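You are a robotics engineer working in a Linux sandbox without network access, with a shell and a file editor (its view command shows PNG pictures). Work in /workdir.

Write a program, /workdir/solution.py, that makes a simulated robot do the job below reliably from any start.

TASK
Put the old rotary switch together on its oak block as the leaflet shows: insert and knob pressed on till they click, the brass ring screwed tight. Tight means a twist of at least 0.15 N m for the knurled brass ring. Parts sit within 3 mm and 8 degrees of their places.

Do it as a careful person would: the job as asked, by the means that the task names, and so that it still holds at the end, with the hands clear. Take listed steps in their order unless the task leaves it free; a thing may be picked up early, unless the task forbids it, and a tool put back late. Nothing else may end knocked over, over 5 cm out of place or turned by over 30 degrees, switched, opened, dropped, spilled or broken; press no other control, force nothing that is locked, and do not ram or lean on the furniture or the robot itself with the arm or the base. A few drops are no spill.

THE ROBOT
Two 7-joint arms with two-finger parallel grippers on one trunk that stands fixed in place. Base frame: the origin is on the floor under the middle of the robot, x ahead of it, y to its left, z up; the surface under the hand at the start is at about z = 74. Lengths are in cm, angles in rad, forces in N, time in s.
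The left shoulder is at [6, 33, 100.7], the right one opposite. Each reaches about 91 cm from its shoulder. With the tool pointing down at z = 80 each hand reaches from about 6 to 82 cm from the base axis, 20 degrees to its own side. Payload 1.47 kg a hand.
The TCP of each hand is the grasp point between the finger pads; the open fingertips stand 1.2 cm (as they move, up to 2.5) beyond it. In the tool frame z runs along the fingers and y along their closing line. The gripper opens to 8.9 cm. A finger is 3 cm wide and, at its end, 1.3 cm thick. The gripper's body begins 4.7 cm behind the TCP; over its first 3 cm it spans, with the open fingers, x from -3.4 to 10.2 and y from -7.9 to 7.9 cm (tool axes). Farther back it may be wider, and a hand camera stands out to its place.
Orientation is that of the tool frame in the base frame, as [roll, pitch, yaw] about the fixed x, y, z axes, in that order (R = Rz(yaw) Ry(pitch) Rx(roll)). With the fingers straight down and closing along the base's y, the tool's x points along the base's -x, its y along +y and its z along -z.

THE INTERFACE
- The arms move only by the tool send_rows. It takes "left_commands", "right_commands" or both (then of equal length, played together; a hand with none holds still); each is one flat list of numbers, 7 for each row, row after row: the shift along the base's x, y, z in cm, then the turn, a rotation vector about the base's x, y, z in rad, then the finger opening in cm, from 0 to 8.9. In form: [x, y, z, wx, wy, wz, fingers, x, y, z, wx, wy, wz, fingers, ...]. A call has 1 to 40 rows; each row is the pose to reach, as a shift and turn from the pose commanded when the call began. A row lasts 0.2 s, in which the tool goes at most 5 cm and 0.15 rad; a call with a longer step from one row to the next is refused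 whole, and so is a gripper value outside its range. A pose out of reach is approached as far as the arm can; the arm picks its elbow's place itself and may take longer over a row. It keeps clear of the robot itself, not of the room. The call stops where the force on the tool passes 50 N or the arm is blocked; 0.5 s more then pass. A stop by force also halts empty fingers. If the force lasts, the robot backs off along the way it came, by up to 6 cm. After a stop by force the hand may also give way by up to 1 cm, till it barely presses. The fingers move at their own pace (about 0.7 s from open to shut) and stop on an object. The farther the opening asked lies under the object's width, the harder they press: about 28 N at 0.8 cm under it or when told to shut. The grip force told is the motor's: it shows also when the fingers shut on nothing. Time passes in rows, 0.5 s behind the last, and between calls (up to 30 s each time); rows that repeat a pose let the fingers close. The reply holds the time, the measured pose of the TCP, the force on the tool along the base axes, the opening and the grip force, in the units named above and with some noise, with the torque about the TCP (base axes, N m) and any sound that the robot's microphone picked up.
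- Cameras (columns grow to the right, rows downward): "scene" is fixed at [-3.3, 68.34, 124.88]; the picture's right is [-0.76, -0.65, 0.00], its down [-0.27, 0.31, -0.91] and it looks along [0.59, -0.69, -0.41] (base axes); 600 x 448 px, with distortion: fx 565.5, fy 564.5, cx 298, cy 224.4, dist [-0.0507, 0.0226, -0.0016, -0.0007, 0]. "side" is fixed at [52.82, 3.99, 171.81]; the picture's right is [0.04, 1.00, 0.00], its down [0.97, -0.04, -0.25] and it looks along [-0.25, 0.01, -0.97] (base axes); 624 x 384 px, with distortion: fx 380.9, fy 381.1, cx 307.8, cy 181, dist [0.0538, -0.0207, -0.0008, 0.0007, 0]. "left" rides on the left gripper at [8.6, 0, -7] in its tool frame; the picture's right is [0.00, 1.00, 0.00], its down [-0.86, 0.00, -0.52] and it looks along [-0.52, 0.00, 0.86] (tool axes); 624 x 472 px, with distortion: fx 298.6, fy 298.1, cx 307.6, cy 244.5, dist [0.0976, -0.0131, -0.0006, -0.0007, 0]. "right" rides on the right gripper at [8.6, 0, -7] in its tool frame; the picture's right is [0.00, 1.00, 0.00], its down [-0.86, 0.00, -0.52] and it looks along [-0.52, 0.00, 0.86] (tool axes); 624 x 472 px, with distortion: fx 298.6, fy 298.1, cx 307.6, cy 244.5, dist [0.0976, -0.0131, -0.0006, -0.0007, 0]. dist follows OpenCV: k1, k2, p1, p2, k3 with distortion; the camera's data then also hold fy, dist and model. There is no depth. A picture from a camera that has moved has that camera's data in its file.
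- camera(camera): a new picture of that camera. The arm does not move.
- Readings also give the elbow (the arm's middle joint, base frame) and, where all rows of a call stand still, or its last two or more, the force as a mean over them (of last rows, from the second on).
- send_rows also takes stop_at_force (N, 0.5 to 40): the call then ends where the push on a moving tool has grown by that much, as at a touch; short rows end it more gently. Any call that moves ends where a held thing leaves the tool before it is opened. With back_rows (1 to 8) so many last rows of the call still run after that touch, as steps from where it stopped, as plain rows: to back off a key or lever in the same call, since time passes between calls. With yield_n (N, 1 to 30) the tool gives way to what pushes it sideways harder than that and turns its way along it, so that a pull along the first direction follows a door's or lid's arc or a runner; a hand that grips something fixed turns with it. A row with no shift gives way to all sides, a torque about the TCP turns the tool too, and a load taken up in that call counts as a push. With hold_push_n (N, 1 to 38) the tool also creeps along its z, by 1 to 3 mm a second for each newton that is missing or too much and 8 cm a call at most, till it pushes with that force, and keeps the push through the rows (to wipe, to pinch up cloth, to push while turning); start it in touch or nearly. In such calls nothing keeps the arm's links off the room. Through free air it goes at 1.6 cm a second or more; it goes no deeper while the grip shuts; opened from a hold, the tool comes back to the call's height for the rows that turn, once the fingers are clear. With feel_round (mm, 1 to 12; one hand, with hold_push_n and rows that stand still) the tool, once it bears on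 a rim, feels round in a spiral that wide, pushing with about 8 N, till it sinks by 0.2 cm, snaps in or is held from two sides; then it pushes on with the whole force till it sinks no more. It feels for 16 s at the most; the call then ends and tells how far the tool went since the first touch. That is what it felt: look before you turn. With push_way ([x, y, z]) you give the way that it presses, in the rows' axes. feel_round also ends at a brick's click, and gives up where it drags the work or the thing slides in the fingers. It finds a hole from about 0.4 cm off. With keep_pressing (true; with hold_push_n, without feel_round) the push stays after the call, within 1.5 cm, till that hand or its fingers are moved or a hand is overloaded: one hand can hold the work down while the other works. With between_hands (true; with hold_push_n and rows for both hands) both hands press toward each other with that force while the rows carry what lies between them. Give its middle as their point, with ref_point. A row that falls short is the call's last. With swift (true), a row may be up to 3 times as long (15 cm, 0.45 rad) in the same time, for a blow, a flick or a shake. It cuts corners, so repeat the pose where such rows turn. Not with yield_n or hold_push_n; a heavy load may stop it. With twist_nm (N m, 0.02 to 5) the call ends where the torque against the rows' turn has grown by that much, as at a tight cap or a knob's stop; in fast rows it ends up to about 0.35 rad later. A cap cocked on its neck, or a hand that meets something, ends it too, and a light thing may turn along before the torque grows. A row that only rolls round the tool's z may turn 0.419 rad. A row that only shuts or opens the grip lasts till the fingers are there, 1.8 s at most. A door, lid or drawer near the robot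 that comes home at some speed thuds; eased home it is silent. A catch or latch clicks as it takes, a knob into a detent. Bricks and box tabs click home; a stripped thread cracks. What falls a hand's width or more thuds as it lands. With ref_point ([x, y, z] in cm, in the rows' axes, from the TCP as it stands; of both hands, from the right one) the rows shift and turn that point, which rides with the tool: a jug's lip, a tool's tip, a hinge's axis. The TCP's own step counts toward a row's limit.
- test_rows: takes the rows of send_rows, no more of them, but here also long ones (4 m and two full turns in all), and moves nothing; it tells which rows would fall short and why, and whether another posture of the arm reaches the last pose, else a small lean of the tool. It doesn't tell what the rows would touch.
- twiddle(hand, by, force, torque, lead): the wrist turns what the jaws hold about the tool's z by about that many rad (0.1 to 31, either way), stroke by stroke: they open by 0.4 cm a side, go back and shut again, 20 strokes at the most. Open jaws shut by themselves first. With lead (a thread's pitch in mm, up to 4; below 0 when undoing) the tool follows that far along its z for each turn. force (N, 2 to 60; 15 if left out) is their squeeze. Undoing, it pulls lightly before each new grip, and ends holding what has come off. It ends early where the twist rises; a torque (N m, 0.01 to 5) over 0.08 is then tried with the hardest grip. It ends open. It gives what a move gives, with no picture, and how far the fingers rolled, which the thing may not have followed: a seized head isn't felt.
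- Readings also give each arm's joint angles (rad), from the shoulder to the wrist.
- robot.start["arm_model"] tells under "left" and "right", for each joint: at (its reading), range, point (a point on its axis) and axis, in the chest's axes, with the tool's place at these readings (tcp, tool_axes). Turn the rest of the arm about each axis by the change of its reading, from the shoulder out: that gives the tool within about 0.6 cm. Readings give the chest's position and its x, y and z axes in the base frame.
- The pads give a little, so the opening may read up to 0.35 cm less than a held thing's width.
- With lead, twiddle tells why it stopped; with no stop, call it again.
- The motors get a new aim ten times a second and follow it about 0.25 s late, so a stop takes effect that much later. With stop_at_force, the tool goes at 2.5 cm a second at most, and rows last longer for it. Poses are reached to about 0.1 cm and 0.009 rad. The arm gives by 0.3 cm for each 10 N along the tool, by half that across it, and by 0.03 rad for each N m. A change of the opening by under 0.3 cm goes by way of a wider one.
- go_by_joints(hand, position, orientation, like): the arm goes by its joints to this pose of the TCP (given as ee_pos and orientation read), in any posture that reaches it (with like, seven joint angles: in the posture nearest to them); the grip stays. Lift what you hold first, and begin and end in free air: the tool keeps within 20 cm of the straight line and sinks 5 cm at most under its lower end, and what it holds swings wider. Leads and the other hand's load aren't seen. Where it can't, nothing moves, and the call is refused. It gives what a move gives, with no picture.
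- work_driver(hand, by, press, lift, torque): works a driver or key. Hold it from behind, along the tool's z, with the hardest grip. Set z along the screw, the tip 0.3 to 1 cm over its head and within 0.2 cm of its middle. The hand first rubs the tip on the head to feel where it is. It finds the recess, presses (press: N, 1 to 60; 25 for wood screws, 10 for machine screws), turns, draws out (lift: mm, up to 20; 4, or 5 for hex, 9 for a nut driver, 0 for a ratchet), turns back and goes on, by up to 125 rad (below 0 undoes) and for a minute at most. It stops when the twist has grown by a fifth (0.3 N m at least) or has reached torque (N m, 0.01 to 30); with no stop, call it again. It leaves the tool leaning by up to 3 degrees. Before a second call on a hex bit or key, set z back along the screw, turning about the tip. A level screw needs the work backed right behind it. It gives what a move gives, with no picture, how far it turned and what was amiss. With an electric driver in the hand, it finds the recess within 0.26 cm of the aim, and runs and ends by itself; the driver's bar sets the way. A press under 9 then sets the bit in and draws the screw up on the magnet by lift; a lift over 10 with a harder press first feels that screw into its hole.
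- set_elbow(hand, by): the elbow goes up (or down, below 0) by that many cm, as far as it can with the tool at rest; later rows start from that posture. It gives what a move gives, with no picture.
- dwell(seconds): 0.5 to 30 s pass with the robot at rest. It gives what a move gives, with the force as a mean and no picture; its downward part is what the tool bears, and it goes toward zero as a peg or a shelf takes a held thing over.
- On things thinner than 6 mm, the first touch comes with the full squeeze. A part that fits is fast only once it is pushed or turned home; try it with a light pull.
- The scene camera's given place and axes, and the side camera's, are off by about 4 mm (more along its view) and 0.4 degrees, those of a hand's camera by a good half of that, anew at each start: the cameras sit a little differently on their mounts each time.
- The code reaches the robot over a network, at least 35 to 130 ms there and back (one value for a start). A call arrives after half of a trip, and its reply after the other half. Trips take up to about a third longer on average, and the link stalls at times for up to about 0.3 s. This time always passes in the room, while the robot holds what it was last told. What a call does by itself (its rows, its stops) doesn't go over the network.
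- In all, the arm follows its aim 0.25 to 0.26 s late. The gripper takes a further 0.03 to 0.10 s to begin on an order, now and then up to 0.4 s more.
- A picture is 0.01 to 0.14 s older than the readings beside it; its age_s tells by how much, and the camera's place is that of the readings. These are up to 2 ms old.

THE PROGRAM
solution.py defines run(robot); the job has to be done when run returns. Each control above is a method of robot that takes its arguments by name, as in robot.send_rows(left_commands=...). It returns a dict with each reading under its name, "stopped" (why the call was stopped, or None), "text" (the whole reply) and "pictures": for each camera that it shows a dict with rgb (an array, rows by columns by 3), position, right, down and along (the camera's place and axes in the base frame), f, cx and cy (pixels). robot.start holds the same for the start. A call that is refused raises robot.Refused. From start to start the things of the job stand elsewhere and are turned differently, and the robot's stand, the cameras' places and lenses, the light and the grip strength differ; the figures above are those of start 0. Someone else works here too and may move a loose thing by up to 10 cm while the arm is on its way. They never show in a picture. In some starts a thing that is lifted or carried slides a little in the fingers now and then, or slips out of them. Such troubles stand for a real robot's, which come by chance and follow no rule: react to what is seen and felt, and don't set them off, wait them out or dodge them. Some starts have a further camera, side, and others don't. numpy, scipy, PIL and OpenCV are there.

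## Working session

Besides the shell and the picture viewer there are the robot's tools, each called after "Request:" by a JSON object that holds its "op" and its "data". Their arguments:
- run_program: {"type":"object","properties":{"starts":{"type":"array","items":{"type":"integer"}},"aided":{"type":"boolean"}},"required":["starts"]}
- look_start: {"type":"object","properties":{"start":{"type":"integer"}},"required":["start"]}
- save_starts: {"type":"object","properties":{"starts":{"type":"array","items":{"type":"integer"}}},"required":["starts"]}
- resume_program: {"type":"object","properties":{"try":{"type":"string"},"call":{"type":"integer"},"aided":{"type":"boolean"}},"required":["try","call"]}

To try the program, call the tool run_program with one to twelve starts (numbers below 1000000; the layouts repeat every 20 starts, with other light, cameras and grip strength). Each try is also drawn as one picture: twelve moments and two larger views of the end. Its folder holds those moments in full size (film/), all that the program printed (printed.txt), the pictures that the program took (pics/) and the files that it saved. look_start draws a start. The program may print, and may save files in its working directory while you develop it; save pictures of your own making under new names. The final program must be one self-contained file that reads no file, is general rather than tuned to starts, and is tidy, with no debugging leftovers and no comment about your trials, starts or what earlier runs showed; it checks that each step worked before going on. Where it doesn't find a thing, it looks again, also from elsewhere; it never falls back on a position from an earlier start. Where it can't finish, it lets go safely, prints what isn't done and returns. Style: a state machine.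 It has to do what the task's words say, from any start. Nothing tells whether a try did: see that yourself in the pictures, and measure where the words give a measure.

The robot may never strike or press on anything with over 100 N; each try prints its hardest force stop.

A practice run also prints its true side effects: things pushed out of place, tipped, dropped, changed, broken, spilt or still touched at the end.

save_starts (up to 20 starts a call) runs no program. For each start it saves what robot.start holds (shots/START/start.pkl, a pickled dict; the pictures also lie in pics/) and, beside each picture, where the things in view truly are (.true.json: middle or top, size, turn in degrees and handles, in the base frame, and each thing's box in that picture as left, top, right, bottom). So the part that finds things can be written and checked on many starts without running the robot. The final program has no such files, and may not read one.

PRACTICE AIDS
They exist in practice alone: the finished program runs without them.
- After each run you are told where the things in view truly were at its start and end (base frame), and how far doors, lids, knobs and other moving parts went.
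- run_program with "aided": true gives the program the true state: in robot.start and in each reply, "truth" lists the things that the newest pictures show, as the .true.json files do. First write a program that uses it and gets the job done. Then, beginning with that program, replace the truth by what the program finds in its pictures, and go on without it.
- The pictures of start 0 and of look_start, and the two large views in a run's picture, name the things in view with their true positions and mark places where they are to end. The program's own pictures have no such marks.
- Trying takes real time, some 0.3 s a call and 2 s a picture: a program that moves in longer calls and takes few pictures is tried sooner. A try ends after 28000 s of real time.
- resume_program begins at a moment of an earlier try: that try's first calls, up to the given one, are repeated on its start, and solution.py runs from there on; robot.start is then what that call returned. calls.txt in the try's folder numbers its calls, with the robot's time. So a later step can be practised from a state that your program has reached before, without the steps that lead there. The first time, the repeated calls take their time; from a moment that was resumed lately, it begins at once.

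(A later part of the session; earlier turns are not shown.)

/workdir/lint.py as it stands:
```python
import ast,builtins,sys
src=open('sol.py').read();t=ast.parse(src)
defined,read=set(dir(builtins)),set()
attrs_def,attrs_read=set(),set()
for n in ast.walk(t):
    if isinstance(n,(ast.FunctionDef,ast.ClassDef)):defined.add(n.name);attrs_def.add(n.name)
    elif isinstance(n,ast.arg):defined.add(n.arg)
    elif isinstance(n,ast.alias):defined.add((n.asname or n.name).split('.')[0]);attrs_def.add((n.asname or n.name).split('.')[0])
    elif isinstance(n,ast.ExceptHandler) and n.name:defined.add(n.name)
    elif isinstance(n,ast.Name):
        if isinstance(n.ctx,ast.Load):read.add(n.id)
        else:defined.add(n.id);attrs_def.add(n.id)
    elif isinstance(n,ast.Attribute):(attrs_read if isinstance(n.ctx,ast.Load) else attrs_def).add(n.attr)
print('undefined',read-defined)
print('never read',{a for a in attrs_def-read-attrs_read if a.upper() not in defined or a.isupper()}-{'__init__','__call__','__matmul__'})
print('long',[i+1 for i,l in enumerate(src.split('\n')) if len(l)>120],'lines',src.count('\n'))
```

```bash
cd /workdir; ls; cat build.sh; cat mk.sh; ./build.sh; wc -l sol.py; python lint.py; df -h . | tail -1
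```

```text
__pycache__
al.py
axis.py
backup_src.tgz
build.sh
core.py
dbg.py
dev.py
drop.py
ev.py
exp1.py
exp2.py
exp3.py
exp4.py
exp5.py
exp6.py
exp7.py
exp8.py
fit0.py
flip.py
g0.py
ho.py
lib0.py
lint.py
log.py
miss.py
mk.sh
mont.py
mv.py
off.py
pics
pr.sh
runs
shots
sl.py
slides.py
sol.py
sol_048.py
sol_060.py
sol_063.py
sol_prev.py
solution.py
src
src_048
src_060
src_063
st.py
start0
t1.py
t10.py
t14.py
t2.py
t20.py
t21.py
t22.py
t23.py
t24.py
t25.py
t26.py
t27.py
t28.py
t29.py
t3.py
t30.py
t4.py
t5.py
t6.py
t7.py
t8.py
t9.py
tmp
vv.py
xb.py
xp.py
xq.py
#!/bin/bash
cat src/[a-e]_*.py > sol.py
#!/bin/bash
cd /workdir; ./build.sh; cat sol.py dev.py $@ > solution.py; python -m py_compile solution.py
1605 sol.py
undefined set()
never read {'CHECK'}
long [] lines 1605
/dev/vda        252G  4.5G   77G   6% /
```

```bash
cd /workdir; sed -n 1,520p sol.py
```

```text
"""Put the rotary switch together on its oak block: insert, cover, screw ring and wing knob.

Things are found in the hand cameras' pictures by their colours and then measured by fitting their outlines.
A state machine fetches one part after the other, seats it, and checks it by sound, force and sight.
Lengths are in cm, angles in rad, forces in N and torques in N m.
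"""
import re
from collections import Counter, namedtuple
from enum import Enum, auto
from operator import itemgetter

import cv2
import numpy as np
from scipy.ndimage import gaussian_filter1d
from scipy.optimize import least_squares
from scipy.spatial import ConvexHull
from scipy.spatial.transform import Rotation

TABLE = 74.0
UP = np.array([0.0, 0.0, 1.0])
DOWN = np.diag([-1.0, 1.0, -1.0])


# ---------------------------------------------------------------- poses

def rot(vector):
    return cv2.Rodrigues(np.asarray(vector, float))[0]


def rotvec(matrix):
    return Rotation.from_matrix(matrix).as_rotvec()


def wrap(angle, period=2 * np.pi):
    return (angle + period / 2) % period - period / 2


class Pose:
    def __init__(self, p=(0, 0, 0), R=np.eye(3)):
        self.p, self.R = np.array(p, float), np.array(R, float)

    def __matmul__(self, other):
        return Pose(self.p + self.R @ other.p, self.R @ other.R)

    def __call__(self, points):
        return np.asarray(points) @ self.R.T + self.p

    def inverse(self):
        return Pose(-self.R.T @ self.p, self.R.T)

    def shifted(self, by):
        return Pose(self.p + by, self.R)

    def at_height(self, z):
        return Pose([*self.p[:2], z], self.R)

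    @property
    def yaw(self):
        return float(np.arctan2(-self.R[0, 1], self.R[1, 1]))

    @property
    def tilt(self):
        return float(np.arccos(np.clip(self.R[2, 2], -1, 1)))

    @property
    def lean(self):
        return float(np.arcsin(np.clip(self.R[2, 0], -1, 1)))


def upright(p, yaw=0.0):
    return Pose(p, rot(UP * yaw))


def about(pivot, turn):
    R = rot(turn)
    return Pose(pivot - R @ pivot, R)


def pointing_down(p, yaw, lean=0.0):
    """A tool pose; at yaw 0 the camera is on the robot's side, and a positive lean raises it."""
    return Pose(p, rot(UP * yaw) @ rot([0, lean, 0]) @ DOWN)


# ---------------------------------------------------------------- shapes

# Hues as (log red/green, log green/blue), counted from the table's own hue.
HUES = {"table": (0, 0), "white": (0.10, -0.04), "cream": (0.15, 0.09), "oak": (0.40, 0.28), "brown": (0.36, 0.04),
        "brass": (0.29, 0.47), "blue": (-0.4, -0.6)}
COLOUR = {name: index for index, name in enumerate([*HUES, "unknown"])}
PALE = {COLOUR["white"], COLOUR["cream"]}


def lathe(profile, x=0.0, facets=48):
    a = np.arange(facets) * 2 * np.pi / facets
    return np.vstack([np.c_[x + r * np.cos(a), r * np.sin(a), np.full(facets, z)] for r, z in profile])


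def box(xs, ys, zs):
    return np.array([[x, y, z] for x in xs for y in ys for z in zs], float)


class Piece:
    """A convex piece of a thing, or the flat mouth of a hole. Only traced pieces have an exact outline."""

    def __init__(self, points, colour="unknown", traced=True, solid=True):
        self.points, self.colour, self.traced, self.solid = points, COLOUR[colour], traced, solid
        self.planes = np.unique(ConvexHull(points).equations.round(6), axis=0) if solid else None

    def distance(self, points):
        return (points @ self.planes[:, :3].T + self.planes[:, 3]).max(1)

    def hides(self, eye, points):
        a = self.planes[:, :3] @ eye + self.planes[:, 3] + 0.012
        b = (points - eye) @ self.planes[:, :3].T
        t = -a / np.where(abs(b) < 1e-9, 1e-9, b)
        return np.where(b < 0, t, 0).max(1) < np.minimum(np.where(b >= 0, t, 1).min(1), 0.995)


def screened(eye, points, bodies, own=None):
    """Which of the points a solid piece hides from the eye; the bodies are pairs of pieces and their pose."""
    out = np.zeros(len(points), bool)
    for pieces, pose in bodies:
        back = pose.inverse()
        for piece in pieces:
            if piece.solid and piece is not own:
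                out |= piece.hides(back(eye), back(points))
    return out


def hole(radius, z, x=0.0):
    return Piece(lathe([(radius, z)], x, 32), solid=False)


def block_shape():
    """The origin lies under the switch's axis, and x runs toward the cable's end."""
    body = np.vstack([box((-3.4, 11.8), (-2.77, 2.77), (0.13, 1.87)), box((-3.27, 11.67), (-2.9, 2.9), (0.13, 1.87)),
                      box((-3.27, 11.67), (-2.77, 2.77), (0, 2.0))])
    pin = [(0.19, 2.0), (0.19, 2.8), (0.15, 2.98), (0.06, 3.1)]
    return [Piece(body, "oak"), hole(0.49, 2.0), Piece(box((3.9, 12.0), (-0.5, 0.5), (2.0, 3.0)), "white", False),
            *(Piece(lathe(pin, x, 12), "brass") for x in (-1.5, 1.5))]


def insert_shape():
    blade = np.vstack([box((-0.35, 0.35), (-0.14, 0.14), (3.62, 4.7)), box((-0.23, 0.23), (-0.04, 0.04), (4.89,))])
    return [Piece(lathe([(2.25, 0), (2.3, 0.05), (2.3, 1.53), (2.25, 1.58)]), "white"),
            hole(0.228, 1.58, -1.51), hole(0.228, 1.58, 1.51), Piece(lathe([(1.1, 1.58), (1.1, 2.3)]), "white", False),
            Piece(lathe([(0.69, 2.3), (0.69, 3.62)]), "brass"), Piece(blade, "white")]


def cover_shape():
    dome = [(1.5 + 1.13 * np.cos(t), 1.42 + 1.28 * np.sin(t)) for t in np.linspace(0, np.pi / 2, 7)]
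    return [Piece(lathe([(2.7, 0)] + dome), "brown"), hole(0.748, 2.7)]


def ring_shape():
    return [Piece(lathe([(1.24, 0), (1.297, 0.06), (1.297, 0.84), (1.24, 0.9)]), "brass"), hole(0.728, 0.9)]


def knob_shape():
    side = [(1.42, 0.6, 0.08), (2.0, 1.3, 0.08), (2.0, 2.09, -0.08), (1.6, 2.49, -0.08)]
    wing = [box((-x, x), (-0.42, 0.42), (z,)) for x, z, _ in side]
    wing += [box((0.08 - x, x - 0.08), (-0.5, 0.5), (z + inward,)) for x, z, inward in side]
    return [Piece(lathe([(1.09, 0), (1.09, 0.58), (0.7, 1.0)]), "cream"), Piece(np.vstack(wing), "cream")]


SHAPES = {"block": block_shape(), "insert": insert_shape(), "cover": cover_shape(), "ring": ring_shape(),
          "knob": knob_shape()}
CLOUDS = {name: np.vstack([piece.points for piece in pieces if piece.solid]) for name, pieces in SHAPES.items()}
RING_TURNED_OVER = Pose([0, 0, 0.9], DOWN)

# Grip width; the heights over the part's foot of the fingertips, and between which its sides can be held; the tilt
# from which it still rights itself; the foot's height over the table where it meets the switch, where it comes to
# rest, and where it ends; whether it is keyed, so that it fits two ways only and clicks.
Part = namedtuple("Part", "width tip waist tipping entry rest seat keyed")
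PARTS = {"insert": Part(4.6, 0.35, (0.2, 1.4), 0.75, 3.1, 2.0, 2.0, True),
         "cover": Part(5.3, 0.35, (0.1, 1.1), 0.5, 6.9, 2.0, 2.0, False),
         "ring": Part(2.55, 0.2, (0.08, 0.82), 0.6, 6.9, 5.3, 4.7, False),
         "knob": Part(1.0, 1.0, (1.4, 2.0), 0.3, 6.9, 5.7, 5.7, True)}


def fingertip(opening):
    """How far the fingertips stand beyond the TCP."""
    return np.sqrt(5.5 ** 2 - (opening / 2 - 0.9) ** 2) - 3.0


def finger_shape(opening):
    pieces, tip, inner = [], fingertip(opening), opening / 2
    for s in (-1, 1):
        pad = box((-1.6, 1.6), (s * (inner - 0.08), s * (inner + 1.5)), (tip - 5.5, tip + 0.1))
        link = np.vstack([box((-2, 2), (s * inner, s * (inner + 3.4)), (tip - 6, tip - 4.4)),
                          box((-2, 2), (s * 1.0, s * 6.0), (-6,))])
        pieces += [Piece(pad, traced=False), Piece(link, traced=False)]
    return pieces


def hand_balls(opening):
    """Balls (x, y, z, radius) that enclose the gripper, its camera and the wrist."""
    y, tip = opening / 2, fingertip(opening)
    half = [(*centre, 0.2) for centre in box(np.linspace(-1.3, 1.3, 4), (y + 0.2, y + 1.1), tip - np.r_[0.2, 1.2, 2.4])]
    half += [(0, y + 1.3, -2.8, 1.9), (0, 7, -6.2, 2.1), (0, 2.2, -7.5, 3.4), (0, 1.8, -12, 3.8)]
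    middle = [(9, 0, -7.9, 2.3), (5.5, 0, -10.5, 1.3), (-4.4, 0, -9.7, 2.2), (0, 0, -17, 4.2), (0, 0, -25, 9.0)]
    return np.vstack([half, np.multiply(half, (1, -1, 1, 1)), middle])


def reach_down(opening, lean):
    """How far the leaning hand reaches below its TCP."""
    x, _, z, radius = hand_balls(opening).T
    return (np.multiply.outer(np.cos(lean), z) - np.multiply.outer(np.sin(lean), x) + radius).max(-1)


def upturned_cover(name, body):
    return name == "cover" and body.tilt > 2.2


def regrips(name, body):
    """Ways to take a part that lies anyhow and to set it down better by leaning the hand, the best first.

    Each is a tool pose, the part's width there, and the lean to end with. A part on its head goes onto its side
    first; but the cover would roll back from there, so it is taken from the side, for the other hand to turn over.
    """
    wanted, cloud = np.pi / 2 * (body.tilt > 2.6), CLOUDS[name]
    leans = np.linspace(-0.9, 1.4, 24)
    first, aside, bite = (grid.reshape(-1, 1) for grid in np.meshgrid(
        leans[:-2], (-1.1, -0.8, -0.4, 0, 0.4, 0.8, 1.1), (0.3, 0.5, 0.9)))
    along, across = np.c_[np.sin(first), np.cos(first)], np.c_[np.cos(first), -np.sin(first)]
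    raised = np.stack([np.sin(first - leans), np.cos(first - leans)], -1)
    ways = []
    for yaw in np.arange(0, 2 * np.pi, 0.1):
        local = upright([0, 0, TABLE], yaw).inverse() @ body
        closing, points = abs(local.R[1]), local(cloud)
        skew = np.arccos(min(1, closing.max() if name == "knob" else max(closing[2], np.hypot(*closing[:2]))))
        if skew > 0.45:
            continue
        width, ends = np.ptp(points[:, 1]), local(np.outer(PARTS[name].waist, UP))[:, ::2]
        tcp = ends[(along @ ends.T).argmax(1)] + aside * across + (fingertip(width) - bite) * along
        hanging = (raised * tcp[:, None]).sum(2) - (raised @ points[:, ::2].T).min(2)
        fall = np.maximum(reach_down(width, leans) + 0.1 - hanging, 0)
        left = abs(np.arccos(np.clip(raised @ local.R[::2, 2], -1, 1)) - wanted)
        cost = 3 * left + 30 * np.maximum(left - PARTS[name].tipping, 0) + 1.5 * fall + 0.2 * leans ** 2
        if upturned_cover(name, body):
            cost = 30 * abs(leans - first) - 2 * first
        cost += 2 * skew - 0.6 * bite + 0.5 * aside ** 2 + 0.2 * first ** 2
        free = tcp[:, 1:] - reach_down(width, first) > 0.1
        ways += [(*row, points[:, 1].min() + width / 2, yaw, width)
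                 for row in np.c_[cost.min(1), tcp, first, leans[cost.argmin(1)]][free[:, 0]]]
    for _, x, z, lean, final, y, yaw, width in sorted(ways):
        yield upright([0, 0, TABLE], yaw) @ pointing_down([x, y, z], 0, lean), width, final


# ---------------------------------------------------------------- pictures

CELL = 0.25
CORNER = np.array([14.0, -66.0])
GRID = np.stack(np.meshgrid(np.arange(280), np.arange(500), indexing="ij"), -1) * CELL + CORNER


def paint(canvas, outline, value):
    cv2.fillConvexPoly(canvas, cv2.convexHull(np.round(np.clip(outline, -2000, 2000) * 8).astype(np.int32)),
                       int(value), shift=3)


def disc(radius):
    return cv2.getStructuringElement(cv2.MORPH_ELLIPSE, (2 * round(radius) + 1,) * 2)


class Patch:
    """A patch in a picture, given by the rays to its rim: its place and area as a low thing, and its tangent planes."""

    def __init__(self, eye, rays):
        middle = rays.mean(0) / np.linalg.norm(rays.mean(0))
        across = np.linalg.svd(middle[None])[2][1:]
        flat = (rays / (rays @ middle)[:, None]) @ across.T
        distance = (eye[2] - TABLE - 1.5) / max(-middle[2], 0.1)
        self.place = eye + distance * middle
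        self.area = cv2.contourArea((distance * flat).astype(np.float32))
        ways = lathe([(1, 0)], facets=20)[:, :2]
        normals = ways @ across - np.outer((ways @ flat.T).max(1), middle)
        self.planes = np.c_[normals, normals @ eye]


class View:
    """One picture of a hand's camera, with each pixel's colour class."""

    def __init__(self, picture, hand, tool, opening):
        self.hand, self.tool, self.fingers = hand, tool, finger_shape(opening)
        self.f = np.array([picture["f"], picture.get("fy", picture["f"])])
        self.centre = np.array([picture["cx"], picture["cy"]])
        self.dist = np.array(picture.get("dist", np.zeros(5)), float)
        rgb = picture["rgb"].astype(np.float32)
        r, g, b = rgb.transpose(2, 0, 1)
        self.channels = np.dstack([(r + g + b) / 3, 2 * (r - g), g - b])
        self.colours = self.classify(rgb)

    def classify(self, rgb):
        covered = np.zeros(rgb.shape[:2], np.uint8)
        for piece in self.fingers:
            paint(covered, self.project(self.tool(piece.points)), 1)
        r, g, b = np.log(cv2.GaussianBlur(rgb, (0, 0), 1.0) + 6).transpose(2, 0, 1)
        hue = np.dstack([r - g, g - b])
        sample = hue[covered == 0][::7]
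        sample = sample[abs(sample[:, 0] - np.percentile(sample[:, 0], 20)) < 0.03]
        hue -= np.median(sample, axis=0)
        colours = np.argmin([((hue - known) ** 2).sum(2) for known in HUES.values()], axis=0).astype(np.uint8)
        colours[cv2.dilate(covered, disc(3)) > 0] = COLOUR["unknown"]
        return colours

    @property
    def camera(self):
        return self.tool @ self.hand.mount

    def pixels(self, local):
        x, y = (local[:, :2] / np.maximum(local[:, 2:], 0.1)).T
        k1, k2, p1, p2, k3 = self.dist
        r2 = np.minimum(x * x + y * y, 3.0)
        s = 1 + r2 * (k1 + r2 * (k2 + r2 * k3))
        bent = np.c_[x * s + 2 * p1 * x * y + p2 * (r2 + 2 * x * x), y * s + p1 * (r2 + 2 * y * y) + 2 * p2 * x * y]
        return bent * self.f + self.centre

    def project(self, points):
        return self.pixels(self.camera.inverse()(np.atleast_2d(points)))

    def inside(self, uv, margin=4):
        size = np.array(self.colours.shape[::-1])
        return ((uv > margin) & (uv < size - 1 - margin)).all(1)

    def reaches(self, point, span):
        """Shrinking search widths in pixels, from a span in cm at this point."""
        width = span * self.f[0] / np.linalg.norm(point - self.camera.p)
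        return np.geomspace(np.clip(width, 4, 16), 2, 5).round()

    def plan(self, height):
        """The colours as if seen from straight above, at this height over the table."""
        points = np.c_[GRID.reshape(-1, 2), np.full(GRID[..., 0].size, TABLE + height)]
        uv = np.clip(self.project(points), -9, 2000).reshape(GRID.shape).astype(np.float32)
        return cv2.remap(self.colours, uv, None, cv2.INTER_NEAREST, borderValue=COLOUR["unknown"])

    def hidden(self, points, bodies, own=None):
        screens = [(self.fingers, self.tool)] + [(SHAPES[name], pose) for name, pose in bodies.items()]
        return screened(self.camera.p, points, screens, own)

    def outline(self, name, bodies, step=2.5):
        """The visible points of a thing's outline: in its own frame, in the picture, and their normals there."""
        pose, found = bodies[name], []
        to_camera = self.camera.inverse() @ pose
        for piece in SHAPES[name]:
            if not piece.traced:
                continue
            local = to_camera(piece.points)
            flat = (local[:, :2] / np.maximum(local[:, 2:], 0.1) * self.f).astype(np.float32)
            a = cv2.convexHull(flat, returnPoints=False).ravel()
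            b = np.roll(a, -1)
            length = np.linalg.norm(flat[b] - flat[a], axis=1)
            run = np.r_[0, np.cumsum(length)]
            at = np.arange(0.5, min(run[-1], 3000), step)
            k = np.searchsorted(run, at, "right") - 1
            along = piece.points[b[k]] - piece.points[a[k]]
            points = piece.points[a[k]] + along * ((at - run[k]) / length[k])[:, None]
            along /= np.linalg.norm(along, axis=1, keepdims=True)
            found.append(np.c_[points, along][~self.hidden(pose(points), bodies, piece)])
        points, along = np.hsplit(np.vstack(found), 2)
        uv = self.pixels(to_camera(points))
        t = self.pixels(to_camera(points + 0.01 * along)) - uv
        t /= np.linalg.norm(t, axis=1, keepdims=True) + 1e-9
        keep = self.inside(uv)
        return points[keep], uv[keep], np.c_[t[:, 1], -t[:, 0]][keep]

    def edges(self, uv, normal, reach):
        """How far along its normal each point is from the picture's nearest strong edge, and whether there is one."""
        s = np.arange(-reach - 2, reach + 2.01, 0.5)
        across = uv[:, None] + s[:, None] * normal[:, None]
        side = np.c_[-normal[:, 1], normal[:, 0]][:, None]
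        profile = sum(cv2.remap(self.channels, (across + k * side).astype(np.float32), None, cv2.INTER_CUBIC,
                                borderMode=cv2.BORDER_REPLICATE) for k in (-1, 0, 1)) / 3
        slope = 2 * np.linalg.norm(gaussian_filter1d(profile, 1.2, axis=1, order=1), axis=2)
        peak = np.zeros(slope.shape, bool)
        peak[:, 4:-4] = (slope[:, 4:-4] >= slope[:, 3:-5]) & (slope[:, 4:-4] > slope[:, 5:-3])
        score = np.where(peak, slope * np.exp(-0.5 * (s / reach) ** 2), 0)
        i, row = np.clip(score.argmax(1), 1, len(s) - 2), np.arange(len(uv))
        a, b, c = slope[row, i - 1], slope[row, i], slope[row, i + 1]
        return s[i] + 0.25 * (a - c) / np.minimum(a - 2 * b + c, -1e-6), score.max(1) > 3

    def agreement(self, names, bodies):
        """How well these things' visible area has their colours, with table round it; 0 if too little shows."""
        unknown = COLOUR["unknown"]
        drawn, whole = np.full(self.colours.shape, unknown, np.uint8), 0.0
        solid, others, above = (np.zeros_like(drawn) for _ in range(3))
        for name, pose in ((name, bodies[name]) for name in SHAPES if name in bodies):
            for piece in SHAPES[name]:
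                uv = self.project(pose(piece.points))
                if name in names:
                    paint(drawn, uv, piece.colour)
                    paint(solid, uv, 1)
                    whole = max(whole, cv2.contourArea(cv2.convexHull(uv.astype(np.float32))))
                else:
                    paint(above if pose.p[2] > bodies[names[0]].p[2] + 1 else others, uv, 1)
        visible = (self.colours != unknown) & (above == 0)
        shown = visible & (drawn != unknown)
        rim = visible & (cv2.dilate(solid, disc(8)) > cv2.dilate(solid | others, disc(4)))
        if shown.sum() < max(30, 0.4 * whole):
            return 0.0
        inner = KINSHIP[drawn[shown], self.colours[shown]].mean()
        return min(inner, (self.colours[rim] == COLOUR["table"]).mean() + 0.2) if rim.sum() > 50 else inner

    def patches(self, name, bodies):
        """The patches that have a part's colours and belong to none of these bodies; specks of a like colour count."""
        own = {piece.colour for piece in SHAPES[name] if piece.solid}
        like = PALE - own if own & PALE else set()
        _, labels, stats, _ = cv2.connectedComponentsWithStats(np.isin(self.colours, list(like)).astype(np.uint8))
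        taken = ((labels > 0) & (stats[labels, cv2.CC_STAT_AREA] > 8000)).astype(np.uint8)
        own |= like
        for piece, pose in ((piece, pose) for other, pose in bodies.items() for piece in SHAPES[other]):
            if piece.colour in own:
                paint(taken, self.project(pose(piece.points)), 1)
        mask = np.isin(self.colours, list(own)) & (cv2.dilate(taken, disc(2)) == 0)
        mask = cv2.morphologyEx(mask.astype(np.uint8), cv2.MORPH_OPEN, np.ones((4, 4)))
        for rim in cv2.findContours(mask, cv2.RETR_EXTERNAL, cv2.CHAIN_APPROX_NONE)[0]:
            flat = cv2.undistortPoints((rim - 0.5 - self.centre) / self.f, np.eye(3), self.dist)[:, 0]
            yield Patch(self.camera.p, np.c_[flat, np.ones(len(flat))] @ self.camera.R.T)

    def sample(self, points, bodies):
        """The mean brightness, redness and yellowness at those of the points that show; not a number if none does."""
        uv = self.project(points)
        uv = uv[self.inside(uv) & ~self.hidden(points + 0.1 * UP, bodies)]
        if not len(uv):
            return np.full(3, np.nan)
        return cv2.remap(self.channels, uv[None].astype(np.float32), None, cv2.INTER_LINEAR)[0].mean(0)


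def kinship():
    """How well a seen colour class stands for an expected one."""
    table = np.eye(len(COLOUR), dtype=np.float32)
    for a, b in (("white", "cream"), ("oak", "brass"), ("oak", "brown")):
        table[COLOUR[a], COLOUR[b]] = table[COLOUR[b], COLOUR[a]] = 0.4
    table[COLOUR["oak"], COLOUR["brown"]] = 0.9
    return table


KINSHIP = kinship()

# How freely a fit may shift along and turn about x, y and z.
LEVEL = (1.0, 1.0, 1e-4, 1e-4, 1e-4, 0.5)
ROUGHLY_LEVEL = (1.0, 1.0, 0.2, 1e-4, 1e-4, 0.5)
STACKED = (0.05, 0.05, 1.0, 1e-4, 1e-4, 0.3)
IN_HAND = (0.005, 0.05, 1.0, 0.01, 0.1, 0.1)
FREE = (1.0, 1.0, 1.0, 0.5, 0.5, 0.5)


def fit(views, names, bodies, span, freedom=LEVEL, axes=np.eye(3), calibrate=False):
    """Move the named bodies as one until their outlines lie on the pictures' edges, sought within span.

    Returns the bodies and the share of the outline that found an edge; the share near the axis must keep up with it.
    With calibrate the camera's mount is fitted too.
    """
    bodies, hand = dict(bodies), views[0].hand
    prior = 1 / np.r_[freedom, [0.4] * 3, [0.006] * 3][:12 if calibrate else 6] ** 2
    moved = np.zeros(len(prior))
    for reach in views[0].reaches(bodies[names[0]].p, span):
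        matches, central = [], []
        for view in views:
            for name in names:
                points, uv, normal = view.outline(name, bodies)
                if len(points):
                    offset, seen = view.edges(uv, normal, reach)
                    matches.append((view, name, points[seen], (uv + offset[:, None] * normal)[seen], normal[seen]))
                    central += [np.c_[np.linalg.norm(points[:, :2], axis=1) < 2.75, seen]]
        if sum(len(match[2]) for match in matches) < 12:
            return bodies, 0.0
        for _ in range(3):
            pivot, rows, errors = bodies[names[0]].p, [], []
            for view, name, points, target, normal in matches:
                camera, world = view.camera, bodies[name](points)
                local = camera.inverse()(world)
                uv = view.pixels(local)
                g = np.stack([((view.pixels(local + e) - uv) * normal).sum(1) for e in np.eye(3) * 1e-4], 1) / 1e-4
                w = g @ camera.R.T
                rows.append(np.c_[w @ axes, np.cross(world - pivot, w) @ axes, -g, np.cross(g, local)])
                errors.append(((uv - target) * normal).sum(1))
            J, error = np.vstack(rows)[:, :len(prior)], np.concatenate(errors)
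            weight = 1 / (1 + (error / max(0.4, reach / 5)) ** 2)
            normal_matrix = J.T @ (J * weight[:, None]) + np.diag(prior)
            step = -np.linalg.solve(normal_matrix, J.T @ (weight * error) + prior * moved)
            moved += step
            motion = about(pivot, axes @ step[3:6]).shifted(axes @ step[:3])
            bodies.update({name: motion @ bodies[name] for name in names})
            if calibrate:
                hand.mount = hand.mount @ Pose(step[6:9], rot(step[9:]))
    central, matched = np.vstack(central).T
    matched[matched] = abs(error) < 1.5
    return bodies, float(min(matched.mean(), matched[central].mean() + 0.25 if central.sum() > 30 else 1))


def candidates(plan, group, yaws, count=3):
    """Places (x, y, yaw) where the plan has the colours of a group of bodies, with bare table round them."""
    reach = max(np.linalg.norm(pose(CLOUDS[name])[:, :2], axis=1).max() for name, pose in group.items())
    half, unknown = int((reach + 2) / CELL), COLOUR["unknown"]
    likeness = KINSHIP[:, plan]
    best, best_yaw = np.zeros(plan.shape, np.float32), np.zeros(plan.shape)
    for yaw in yaws:
        drawn, solid = np.full((2 * half + 1,) * 2, unknown, np.uint8), np.zeros((2 * half + 1,) * 2, np.uint8)
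        for name, pose in group.items():
            for piece in SHAPES[name]:
                outline = (upright([0, 0, 0], yaw) @ pose)(piece.points)[:, 1::-1] / CELL + half
                paint(drawn, outline, piece.colour)
                paint(solid, outline, 1)
        rim = (cv2.dilate(solid, disc(1.75 / CELL)) - cv2.dilate(solid, disc(0.75 / CELL))).astype(np.float32)
        inner = sum(cv2.filter2D(likeness[c], -1, (drawn == c).astype(np.float32))
                    for c in np.unique(drawn) if c != unknown) / (drawn != unknown).sum()
        around = likeness[COLOUR["table"]] + 0.4 * likeness[unknown]
        score = inner * cv2.filter2D(around, -1, rim / rim.sum())
        best_yaw[score > best] = yaw
        best = np.maximum(best, score)
    found = []
    while len(found) < count and best.max() > 0.2:
        cell = np.unravel_index(best.argmax(), best.shape)
        found.append((*GRID[cell], best_yaw[cell]))
        best[np.linalg.norm(GRID - GRID[cell], axis=2) < min(reach, 3)] = 0
    return found


def attitudes(name, patches, count=6):
```

```bash
cd /workdir; sed -n 520,1000p sol.py
```

```text
def attitudes(name, patches, count=6):
    """Poses in which a part best fills these patches from several pictures: upright, on its head, and turned anyhow."""
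    resting = [np.r_[-UP, -TABLE]] * 2 * len(patches)
    normals, offsets = np.hsplit(np.vstack([patch.planes for patch in patches] + resting), [3])
    turns, cloud = np.vstack([[np.eye(3), DOWN], Rotation.random(5000, 0).as_matrix()]), CLOUDS[name]
    local, bulge = normals @ turns, -np.inf
    for point in cloud[ConvexHull(cloud).vertices]:
        bulge = np.maximum(bulge, local @ point)
    room, weights = offsets.T - bulge, np.ones((len(turns), len(normals), 1))
    for scale in (1.0, 0.5, 0.3, 0.2, 0.15):
        weighted = (weights * normals).transpose(0, 2, 1)
        places = np.linalg.solve(weighted @ normals, weighted @ room[..., None])[..., 0]
        places[:, 2] = np.maximum(places[:, 2], TABLE + bulge[:, -1])
        weights = 1 / (1 + ((places @ normals.T - room)[..., None] / scale) ** 2)
    best = []
    for k in np.argsort(-weights.sum((1, 2))):
        likeness = (np.diag(turns[k].T @ turns[other]) for other in best)
        if len(best) < count and all(z < 0.85 or name == "knob" and abs(x) < 0.85 for x, _, z in likeness):
            best.append(k)
    return [Pose(places[k], turns[k]) for k in [0, 1] + best]


# ---------------------------------------------------------------- what is known of the table

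TALLEST = 27.5
HALF_WIDTH = 55.0
SIGHT = 65.0
LEAN_BACK = np.array([0.4, 0.0, 0.0])
SCORE = itemgetter(0)


def turn_to_holes(view, insert):
    """Turn the insert so that its holes lie on dark spots in white, with the brass terminals between them."""
    holes, terminals = box((-1.51, 1.51), (0,), (1.58,)), box((-0.27, 0.27), (-1.55, 1.55), (1.9,))
    beside = box((-1.42, 1.42), (-0.52, 0.52), (1.58,))

    def likeness(pose):
        dark, white, brass = (view.sample(pose(points), {"insert": pose}) for points in (holes, beside, terminals))
        return np.nan_to_num(white[0] - dark[0] + 2 * (brass[2] - dark[2]), nan=-np.inf)

    return max((upright(insert.p, yaw) for yaw in np.arange(0, np.pi, 0.05)), key=likeness)


def lacks_hole(view, bodies):
    """Whether the place of the bare block's dark hole shows plain wood, as when the block is seen wrong way round."""
    hole_, wood = (view.sample(bodies["block"](points), bodies)[0]
                   for points in (box((-0.15, 0.15), (-0.15, 0.15), (2,)), box((-1, 0, 1), (-1.6, 1.6), (2,))))
    return hole_ > 0.4 * wood


class Scene:
    """Where the things were last seen, which of them are on the block, and where the table is bare."""

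    def __init__(self):
        self.bodies, self.stack, self.missing = {}, ["block"], set(SHAPES)
        self.bare = np.zeros(GRID.shape[:2], bool)
        self.room = np.zeros(self.bare.shape, np.float32)
        self.ends = np.array([-HALF_WIDTH, HALF_WIDTH])

    @property
    def present(self):
        return {name: pose for name, pose in self.bodies.items() if name not in self.missing or name in self.stack}

    def on_axis(self, height):
        return self.bodies["block"].shifted(UP * height)

    def off_axis(self, p):
        return float(np.linalg.norm((p - self.bodies["block"].p)[:2]))

    def sits(self, name, height):
        """Whether a part was measured upright at this height, where nothing but the switch can hold it."""
        return abs(self.bodies[name].p[2] - TABLE - height) < 0.22 and self.bodies[name].tilt < 0.1

    def lose(self, name):
        self.missing.add(name)
        self.stack = [other for other in self.stack if other != name]

    def put_on(self, name, height):
        self.bodies[name] = self.on_axis(height)
        self.missing.discard(name)
        self.stack += [name] * (name not in self.stack)

    def note_table(self, view):
        """Extend the map of the distance to anything tall or unseen; small islands on the table are low things."""
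        self.bare |= view.plan(0) == COLOUR["table"]
        near_edge = GRID[..., 0] < 30
        blocked = cv2.morphologyEx((~self.bare & ~near_edge).astype(np.uint8), cv2.MORPH_OPEN, disc(5.5 / CELL))
        blocked |= cv2.dilate(blocked, disc(1.5 / CELL)) & ~self.bare
        outside, inside = (cv2.distanceTransform(area, cv2.DIST_L2, 5) for area in (1 - blocked, blocked))
        self.room = (outside - inside) * CELL
        across = GRID[0, self.bare[abs(GRID[:, 0, 0] - 45) < 13].mean(0) > 0.3, 1]
        self.ends = np.clip([across.min(initial=0) - 2, across.max(initial=0) + 2], -HALF_WIDTH, HALF_WIDTH)

    def room_at(self, points):
        cells = np.clip(np.round((points[..., :2] - CORNER) / CELL).astype(int), 0, np.array(self.bare.shape) - 1)
        return self.room[cells[..., 0], cells[..., 1]]

    def headroom(self, tool, opening):
        """The hand's distance from tall things and walls. The leaflet leans back, so there is more room higher up."""
        balls = hand_balls(opening)
        centres, radii = tool(balls[:, :3]), balls[:, 3]
        heights = centres[:, 2] - TABLE
        beside = self.room_at(centres - np.outer(heights, LEAN_BACK))
        walls = ((centres[:, 1:2] - self.ends) * (1, -1)).min(1)
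        return float((np.minimum(np.maximum(beside, heights - TALLEST), walls) - radii).min())

    def clearance(self, tool, opening, but=()):
        """The hand's distance from tall things and from the block and the parts."""
        balls = hand_balls(opening)
        gaps = [(piece.distance((pose.inverse() @ tool)(balls[:, :3])) - balls[:, 3]).min()
                for name, pose in self.present.items() if name not in but for piece in SHAPES[name] if piece.solid]
        return min([self.headroom(tool, opening) - 1, *gaps])

    def in_sight(self, eye, point, but):
        screens = [(SHAPES[name], pose) for name, pose in self.present.items() if name not in but]
        return not screened(eye, point[None], screens)[0]

    def group(self, name):
        return self.stack if name == "block" else [name]

    def turned(self, name, angle):
        """The poses of a thing and what is on it, if it were turned about its axis."""
        motion = about(self.bodies[name].p, UP * angle)
        return {n: motion @ self.bodies[n] for n in self.group(name)}

    def judge(self, view, name, guess, span, freedom=None):
        """Fit a thing from a guess and rate the result by its edges and its colours."""
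        names = self.group(name)
        rough = name == "block" and not view.hand.calibrated
        freedom = freedom or (ROUGHLY_LEVEL if rough else LEVEL)
        bodies, quality = fit([view], names, {**self.present, **guess}, span, freedom)
        if name == "insert" and quality > 0.5:
            bodies[name] = turn_to_holes(view, bodies[name])
            bodies, quality = fit([view], names, bodies, 0.15, freedom)
        if list(guess) == ["block"] and lacks_hole(view, bodies):
            quality /= 2
        score = float(min(quality, view.agreement(names, bodies) + 0.1))
        sunk = UP * (TABLE - bodies[name].p[2]) * rough
        return score, {n: bodies[n].shifted(sunk) for n in names}

    def accept(self, name, results, least=0.55):
        score, bodies = max(results, key=SCORE, default=(0.0, {}))
        if score > least:
            self.bodies.update(bodies)
            self.missing.discard(name)
        return score > least

    def fits_near(self, view, name, span=0.7, carried=()):
        """Rated fits of a thing near its last place."""
        results = []
        for turn in (0, -0.1, 0.1, -0.25, 0.25) if name == "block" else (0,):
            results.append(self.judge(view, name, dict(carried, **self.turned(name, turn)), span))
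            if results[-1][0] > 0.8:
                break
        return results

    def fits_anywhere(self, view, name, carried=()):
        """Good fits of a thing that stands on the table, from all over the picture but for what is too far to tell."""
        group, yaws, turns = {name: Pose()}, [0.0], [0.0]
        if name == "block":
            middle = upright([-4.2, 0, 0])
            group = {n: middle @ self.bodies[name].inverse() @ self.bodies[n] for n in self.stack[1:]}
            group, yaws, turns = {name: middle, **group}, np.arange(0, np.pi, 0.1), [0, np.pi]
        elif name == "knob":
            yaws, turns = np.arange(0, np.pi, 0.26), [0, -0.5, 0.5]
        results = []
        for x, y, yaw in candidates(view.plan(1.0 if name == "ring" else 1.7), group, yaws):
            for turn in turns:
                guess = {n: upright([x, y, TABLE], yaw + turn) @ pose for n, pose in group.items()}
                results.append(self.judge(view, name, dict(carried, **guess), 1.0))
            if max(score for score, _ in results) > 0.85:
                break
        if name != "block" and "block" not in self.missing:
            results = [result for result in results if self.gap([result[1][name].p + UP]) > 0.5]
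        return [(score, bodies) for score, bodies in results
                if score > 0.7 and np.linalg.norm(bodies[name].p - view.camera.p) < SIGHT]

    def follow(self, view, name, span=0.7):
        """Measure a thing near its last place. Returns whether it is there."""
        return self.accept(name, self.fits_near(view, name, span))

    def search(self, view, name, carried=()):
        """Measure a thing near its last place, or else wherever it stands. Returns whether it was found."""
        results = [] if name in self.missing else self.fits_near(view, name, carried=carried)
        if all(score < 0.8 for score, _ in results):
            results += self.fits_anywhere(view, name, carried)
        return self.accept(name, results)

    def review(self, views, name):
        """Measure anew the loose parts round one that fell, since it may have pushed them."""
        for other, pose in self.present.items():
            if other not in self.stack + [name] and np.linalg.norm(pose.p - self.bodies[name].p) < 10:
                self.accept(other, [result for view in views
                                    for result in self.fits_near(view, other) + self.fits_anywhere(view, other)], 0.7)

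    def gap(self, points, names=("block",)):
        """How far these points are from the named things."""
        return min(piece.distance(self.bodies[name].inverse()(points)).min()
                   for name in names for piece in SHAPES[name] if piece.solid)

    def search_stack(self, views, name):
        """Look for a part on the switch's axis, between its entry and its seat. Returns whether most views show it."""
        heights, results = np.linspace(PARTS[name].seat, PARTS[name].entry, 5), []
        for view in views:
            fits = [self.judge(view, name, {name: self.on_axis(height)}, 0.4, STACKED) for height in heights]
            results.append(max(fits, key=SCORE))
        return self.accept(name, sorted(results, key=SCORE)[:len(views) // 2 + 1], 0.6)

    def strays(self, view, name, near):
        """The patches on the table that may be a part lying anyhow; the nearer and the fitter in size, the earlier."""
        size = ConvexHull(CLOUDS[name]).area / 5
        others = {other: pose for other, pose in self.present.items() if other != name}
        patches = [patch for patch in view.patches(name, others) if 0.25 < patch.area / size < 2.5
                   and self.room_at(patch.place) > 0 and patch.place[0] > 18
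                   and self.ends[0] < patch.place[1] < self.ends[1]]
        return sorted(patches, key=lambda patch: abs(np.log(patch.area / size))
                      + np.log(3 + np.linalg.norm((patch.place - near)[:2])))

    def search_anyhow(self, views, name, spot):
        """Look for a part near a spot in any attitude, in pictures from several sides. Returns whether it is there."""
        patches = [patch for view in views for patch in self.strays(view, name, spot)[:1]
                   if np.linalg.norm(patch.place - spot) < 8]
        results, hand, mount = [], views[0].hand, views[0].hand.mount
        for guess in attitudes(name, patches) if len(patches) > 1 else ():
            if name == "ring" and guess.tilt > np.pi / 2:
                guess = guess @ RING_TURNED_OVER
            bodies = {**self.present, name: guess}
            bodies, quality = fit(views, [name], bodies, 0.4, FREE, calibrate=not hand.calibrated)
            colour = np.sort([view.agreement([name], bodies) for view in views])[-2:].mean()
            pose, hand.mount = bodies[name], mount
            cloud = pose(CLOUDS[name])
            low = cloud[:, 2].min() - TABLE
            if min(low, self.gap(cloud)) < -0.5 or low > 0.6 and self.gap(cloud - UP * low) > 0.5:
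                continue
            if name == "ring" and name in self.bodies and pose.R[:, 2] @ self.bodies[name].R[:, 2] < -0.7:
                pose = pose @ RING_TURNED_OVER
            if pose.tilt < 0.1:
                pose = upright([*pose.p[:2], TABLE if low < 0.6 else pose.p[2]], pose.yaw)
            results.append((min(quality, float(colour) + 0.15), {name: pose}))
        return self.accept(name, results, 0.7)


# ---------------------------------------------------------------- the arms

CRUISE = TABLE + 12
ABOVE_ALL = TABLE + 31
WRIST_RANGE = 2.85
GIVE = np.array([0.015, 0.015, 0.03])


class Setback(Exception):
    """A step did not go as planned."""


class Slip(Setback):
    """The held part has left the fingers."""


class Hand:
    """One arm with its gripper and camera. The aim is the commanded pose, which the readings show with some play."""

    def __init__(self, robot, name, scene, sounds):
        self.robot, self.name, self.scene, self.sounds, self.reading = robot, name, scene, sounds, robot.start
        self.side = 1 if name == "left" else -1
        self.model = robot.start["arm_model"][name]
        self.chest = Pose(robot.start["chest position"], np.transpose(robot.start["chest axes"]))
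        self.limits = np.array(self.model["range"]) + np.outer([0.1, 0.1, 0.1, 0.04, 0, 0, 0.1], (1, -1))
        self.limits[4:6] = (-1.6, 1.6), (0.15, 2.6)  # keep the wrist from flipping
        self.shoulder = self.chest(self.model["point"][0])
        self.aim, self.asked = self.pose, min(8.9, self.opening)
        picture = robot.start["pictures"][name]
        axes = Rotation.from_matrix(np.c_[picture["right"], picture["down"], picture["along"]]).as_matrix()
        self.mount, self.calibrated = self.pose.inverse() @ Pose(picture["position"], axes), False
        self.refused = []  # goals that the arm failed to get to; shunned for as long as there are others

    def read(self, what):
        return np.array(self.reading[f"{self.name}_{what}"], float)

    @property
    def pose(self):
        return Pose(self.read("ee_pos"), Rotation.from_euler("xyz", self.read("orientation")).as_matrix())

    @property
    def opening(self):
        return float(self.read("opening"))

    @property
    def push(self):
        return float(self.read("contact_force")[2])

    @property
    def twist(self):
        return float(self.read("wrist_torque")[2])

    @property
    def holding(self):
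        return self.opening > self.asked + 0.6

    def holds(self, width):
        return self.holding and abs(self.opening - width) < 0.4

    def distance(self, p):
        return float(np.linalg.norm((p - self.shoulder)[:2]))

    def bearing(self, p):
        return float(np.arctan2(p[1] - self.shoulder[1], p[0] - self.shoulder[0]))

    def wrist(self, pose):
        """The last joint's angle for a pose: 0 with the camera facing back from beyond the hand."""
        return wrap(pose.yaw - self.bearing(pose.p) - np.pi)

    def posed(self, p, wrist, lean=0.0):
        return pointing_down(p, self.bearing(p) + np.pi + wrist, lean)

    def viewing(self, spot, wrist, lean, distance):
        """The pose whose camera has a spot in the middle of its picture."""
        pose = self.posed(spot, wrist, lean)
        return pose.shifted(spot - pose(self.mount([0, 0, distance])))

    @property
    def parking(self):
        return self.posed([*self.shoulder[:2] + (20, 6 * self.side), ABOVE_ALL], 0.0)

    def forward(self, joints):
        """The tool's pose and the elbow's place at these joint angles."""
        links = [self.chest]
        for point, axis, turn in zip(self.model["point"], self.model["axis"], joints - self.model["at"]):
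            links.append(links[-1] @ about(point, np.multiply(axis, turn)))
        tool = Pose(self.model["tcp"], np.transpose(self.model["tool_axes"]))
        return links[-1] @ tool, links[3](self.model["point"][3])

    def posture(self, pose):
        """Joint angles for a pose with the elbow up and, for the walls' sake, inside the shoulder; and their error."""
        def miss(joints):
            tool, elbow = self.forward(joints)
            outward = np.logaddexp(0, self.side * (elbow[1] - self.shoulder[1]) + 2)
            return np.r_[tool.p - pose.p, 30 * rotvec(tool.R @ pose.R.T), 0.1 * joints[2], 0.03 * outward]

        guess = [-self.side * self.bearing(pose.p), 0.4, 0, 1.8, 0, 0.95, self.side * self.wrist(pose)]
        found = least_squares(miss, guess, method="lm", ftol=1e-3, max_nfev=160)
        return found.x, abs(found.fun[:6]).max() + abs(found.x - np.clip(found.x, *self.limits.T)).max()

    def reaches(self, pose):
        """Whether the arm can take this pose, clear of itself and of the other hand where that one parks."""
        joint, camera = pose([0, 0, -24.7]), pose(self.mount.p)
        stretch = np.hypot(self.distance(joint) - 7.6, joint[2] - self.shoulder[2])
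        other = self.parking.p[:2] * (1, -1)
        return (stretch < 62 and self.distance(joint) > 17 and self.distance(camera) > 13
                and min(np.linalg.norm(point[:2] - other) for point in (pose.p, joint)) > 19
                and abs(self.wrist(pose)) < WRIST_RANGE
                and all(np.linalg.norm((camera - bad(self.mount.p))[:2]) > 3 for bad in self.refused)
                and self.posture(pose)[1] < 0.03)

    def choose(self, poses, merit):
        """The pose of most merit among those that the arm reaches, also from above."""
        for pose in sorted(poses, key=merit, reverse=True):
            if self.reaches(pose) and self.reaches(pose.at_height(max(pose.p[2], CRUISE + 2))):
                return pose
        self.refused = []
        raise Setback("out of reach")

    def look(self):
        return View(self.robot.camera(camera=self.name)["pictures"][self.name], self, self.pose, self.opening)

    def note(self, reply):
        """Take in a reply. Returns whether a stop came that was asked for; any other stop is a setback."""
        self.reading, stop = reply, reply["stopped"]
        for line in reply["text"].splitlines():
            if line.startswith("heard"):
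                self.sounds.update(re.findall(r"[a-z]+", line))
        if stop:
            self.aim = self.pose.shifted(-GIVE * self.read("contact_force"))
            if not re.search("asked|sank", stop):
                raise (Slip if "left the tool" in stop else Setback)(stop)
        return bool(stop)

    def send(self, rows, **options):
        """Play rows of a shift and a turn each. Returns whether a touch or a twist ended them early."""
        flat = [float(value) for row in rows for value in (*row, self.asked)]
        if self.note(self.robot.send_rows(**{self.name + "_commands": flat}, **options)):
            return True
        aim = Pose(self.aim.p + rows[-1][:3], rot(rows[-1][3:]) @ self.aim.R)
        gap = self.pose.p - GIVE * self.read("contact_force") - aim.p
        share = 1.0 if "hold_push_n" in options or np.linalg.norm(gap) > 0.6 else 0.4
        self.aim = Pose(aim.p + share * gap, rot(share * rotvec(self.pose.R @ aim.R.T)) @ aim.R)
        return False

    def move(self, goal, step=3.0, **options):
        """A short straight move."""
        whole = np.r_[goal.p - self.aim.p, rotvec(goal.R @ self.aim.R.T)]
        count = min(int(max(np.linalg.norm(whole[:3]) / step, np.linalg.norm(whole[3:]) / 0.13)) + 1, 38)
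        return self.send([whole * min(1, k / count) for k in range(1, count + 3)], **options)

    def rise(self, z, step=3.0):
        if self.aim.p[2] < z - 0.3:
            self.move(self.aim.at_height(z), step)

    def roll(self, angle, step=0.4, **options):
        count = int(abs(angle) / step) + 1
        return self.send([np.r_[0, 0, 0, UP * angle * min(1, k / count)] for k in range(1, count + 3)], **options)

    def press(self, force):
        self.send([np.zeros(6)] * 5, hold_push_n=force)

    def settle(self, goal, within):
        """The arm lands a little differently each time: ask for the pose until it is near enough."""
        for _ in range(8):
            if np.linalg.norm((goal.p - self.pose.p)[:2]) < within:
                break
            self.move(goal)

    def grip(self, opening):
        self.asked = float(np.clip(opening, 0, 8.9))
        self.send([np.zeros(6)] * 2)

    def stations(self, corners, spacing):
        """Poses at most this far apart along corners that are given as (x, y, z, wrist, lean)."""
        poses = []
        for a, b in zip(corners, corners[1:]):
            count = int(np.ceil(np.linalg.norm((b - a) * (1, 1, 1, 6, 25)) / spacing))
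            poses += [self.posed(c[:3], *c[3:]) for c in np.linspace(a, b, count + 1)[1:]]
        return poses

    def travel(self, goal):
        """Go up, across and down on the lowest clear way, barely leaning; the wrist turns under way, first or last."""
        joint = self.side * self.read("joint angles")[6]
        ways = []
        for level in np.linspace(CRUISE, ABOVE_ALL, 4):
            start, end = (pose.at_height(max(pose.p[2], level)) for pose in (self.aim, goal))
            first = np.r_[start.p, joint + wrap(self.wrist(start) - joint), start.lean]
            last = np.r_[end.p, self.wrist(end), end.lean]
            a, b = (np.r_[corner[:4], corner[4] * (abs(corner[4]) < 0.38)] for corner in (first, last))
            ways += [[first, a, *via, b, last] for via in ([], [np.r_[a[:3], b[3:]]], [np.r_[b[:3], a[3:]]])]
        ways.sort(key=lambda way: -min([2.5] + [self.scene.headroom(at, self.opening) for at in self.stations(way, 2)]))
        way = next((way for way in ways if all(self.posture(at)[1] < 0.1 for at in self.stations(way, 13))), None)
        if way is None:
            raise Setback("out of reach")
        self.rise(way[0][2])
        try:
            for pose in self.stations(way, 13):
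                self.swing(pose)
        except (Setback, self.robot.Refused) as reason:
            if not isinstance(reason, Slip):
                self.refused = self.refused[-3:] + [goal]
            raise
        if goal.p[2] < self.aim.p[2] - 0.3:
            self.move(goal)

    def swing(self, pose):
        self.note(self.robot.go_by_joints(hand=self.name, position=pose.p.tolist(), like=self.posture(pose)[0].tolist(),
                                          orientation=Rotation.from_matrix(pose.R).as_euler("xyz").tolist()))
        self.aim = pose


# ---------------------------------------------------------------- the job

HOVER = 9.2
BACKED_OFF = Pose([0, 0, -8])
TRIES, VISITS = 14, 40

# The wrist's angle and the lean for pictures from several sides.
ALL_ROUND = ((2.5, 0), (1.5, 0.35), (1.2, -0.25), (0.5, 0), (-0.9, 0))

PITCH = 0.1
FREE_TURNS = 5.75
STROKE, NIP = 4.2, 0.4
REQUIRED, TIGHT, FIRM = 0.15, 0.17, 0.28


class State(Enum):
    SURVEY = auto()
    LOCATE = auto()
    CALIBRATE = auto()
    GRASP = auto()
    REGRIP = auto()
    DRAG = auto()
    HAND_OVER = auto()
    SET_DOWN = auto()
    ALIGN = auto()
    SEAT = auto()
    INSPECT = auto()
```

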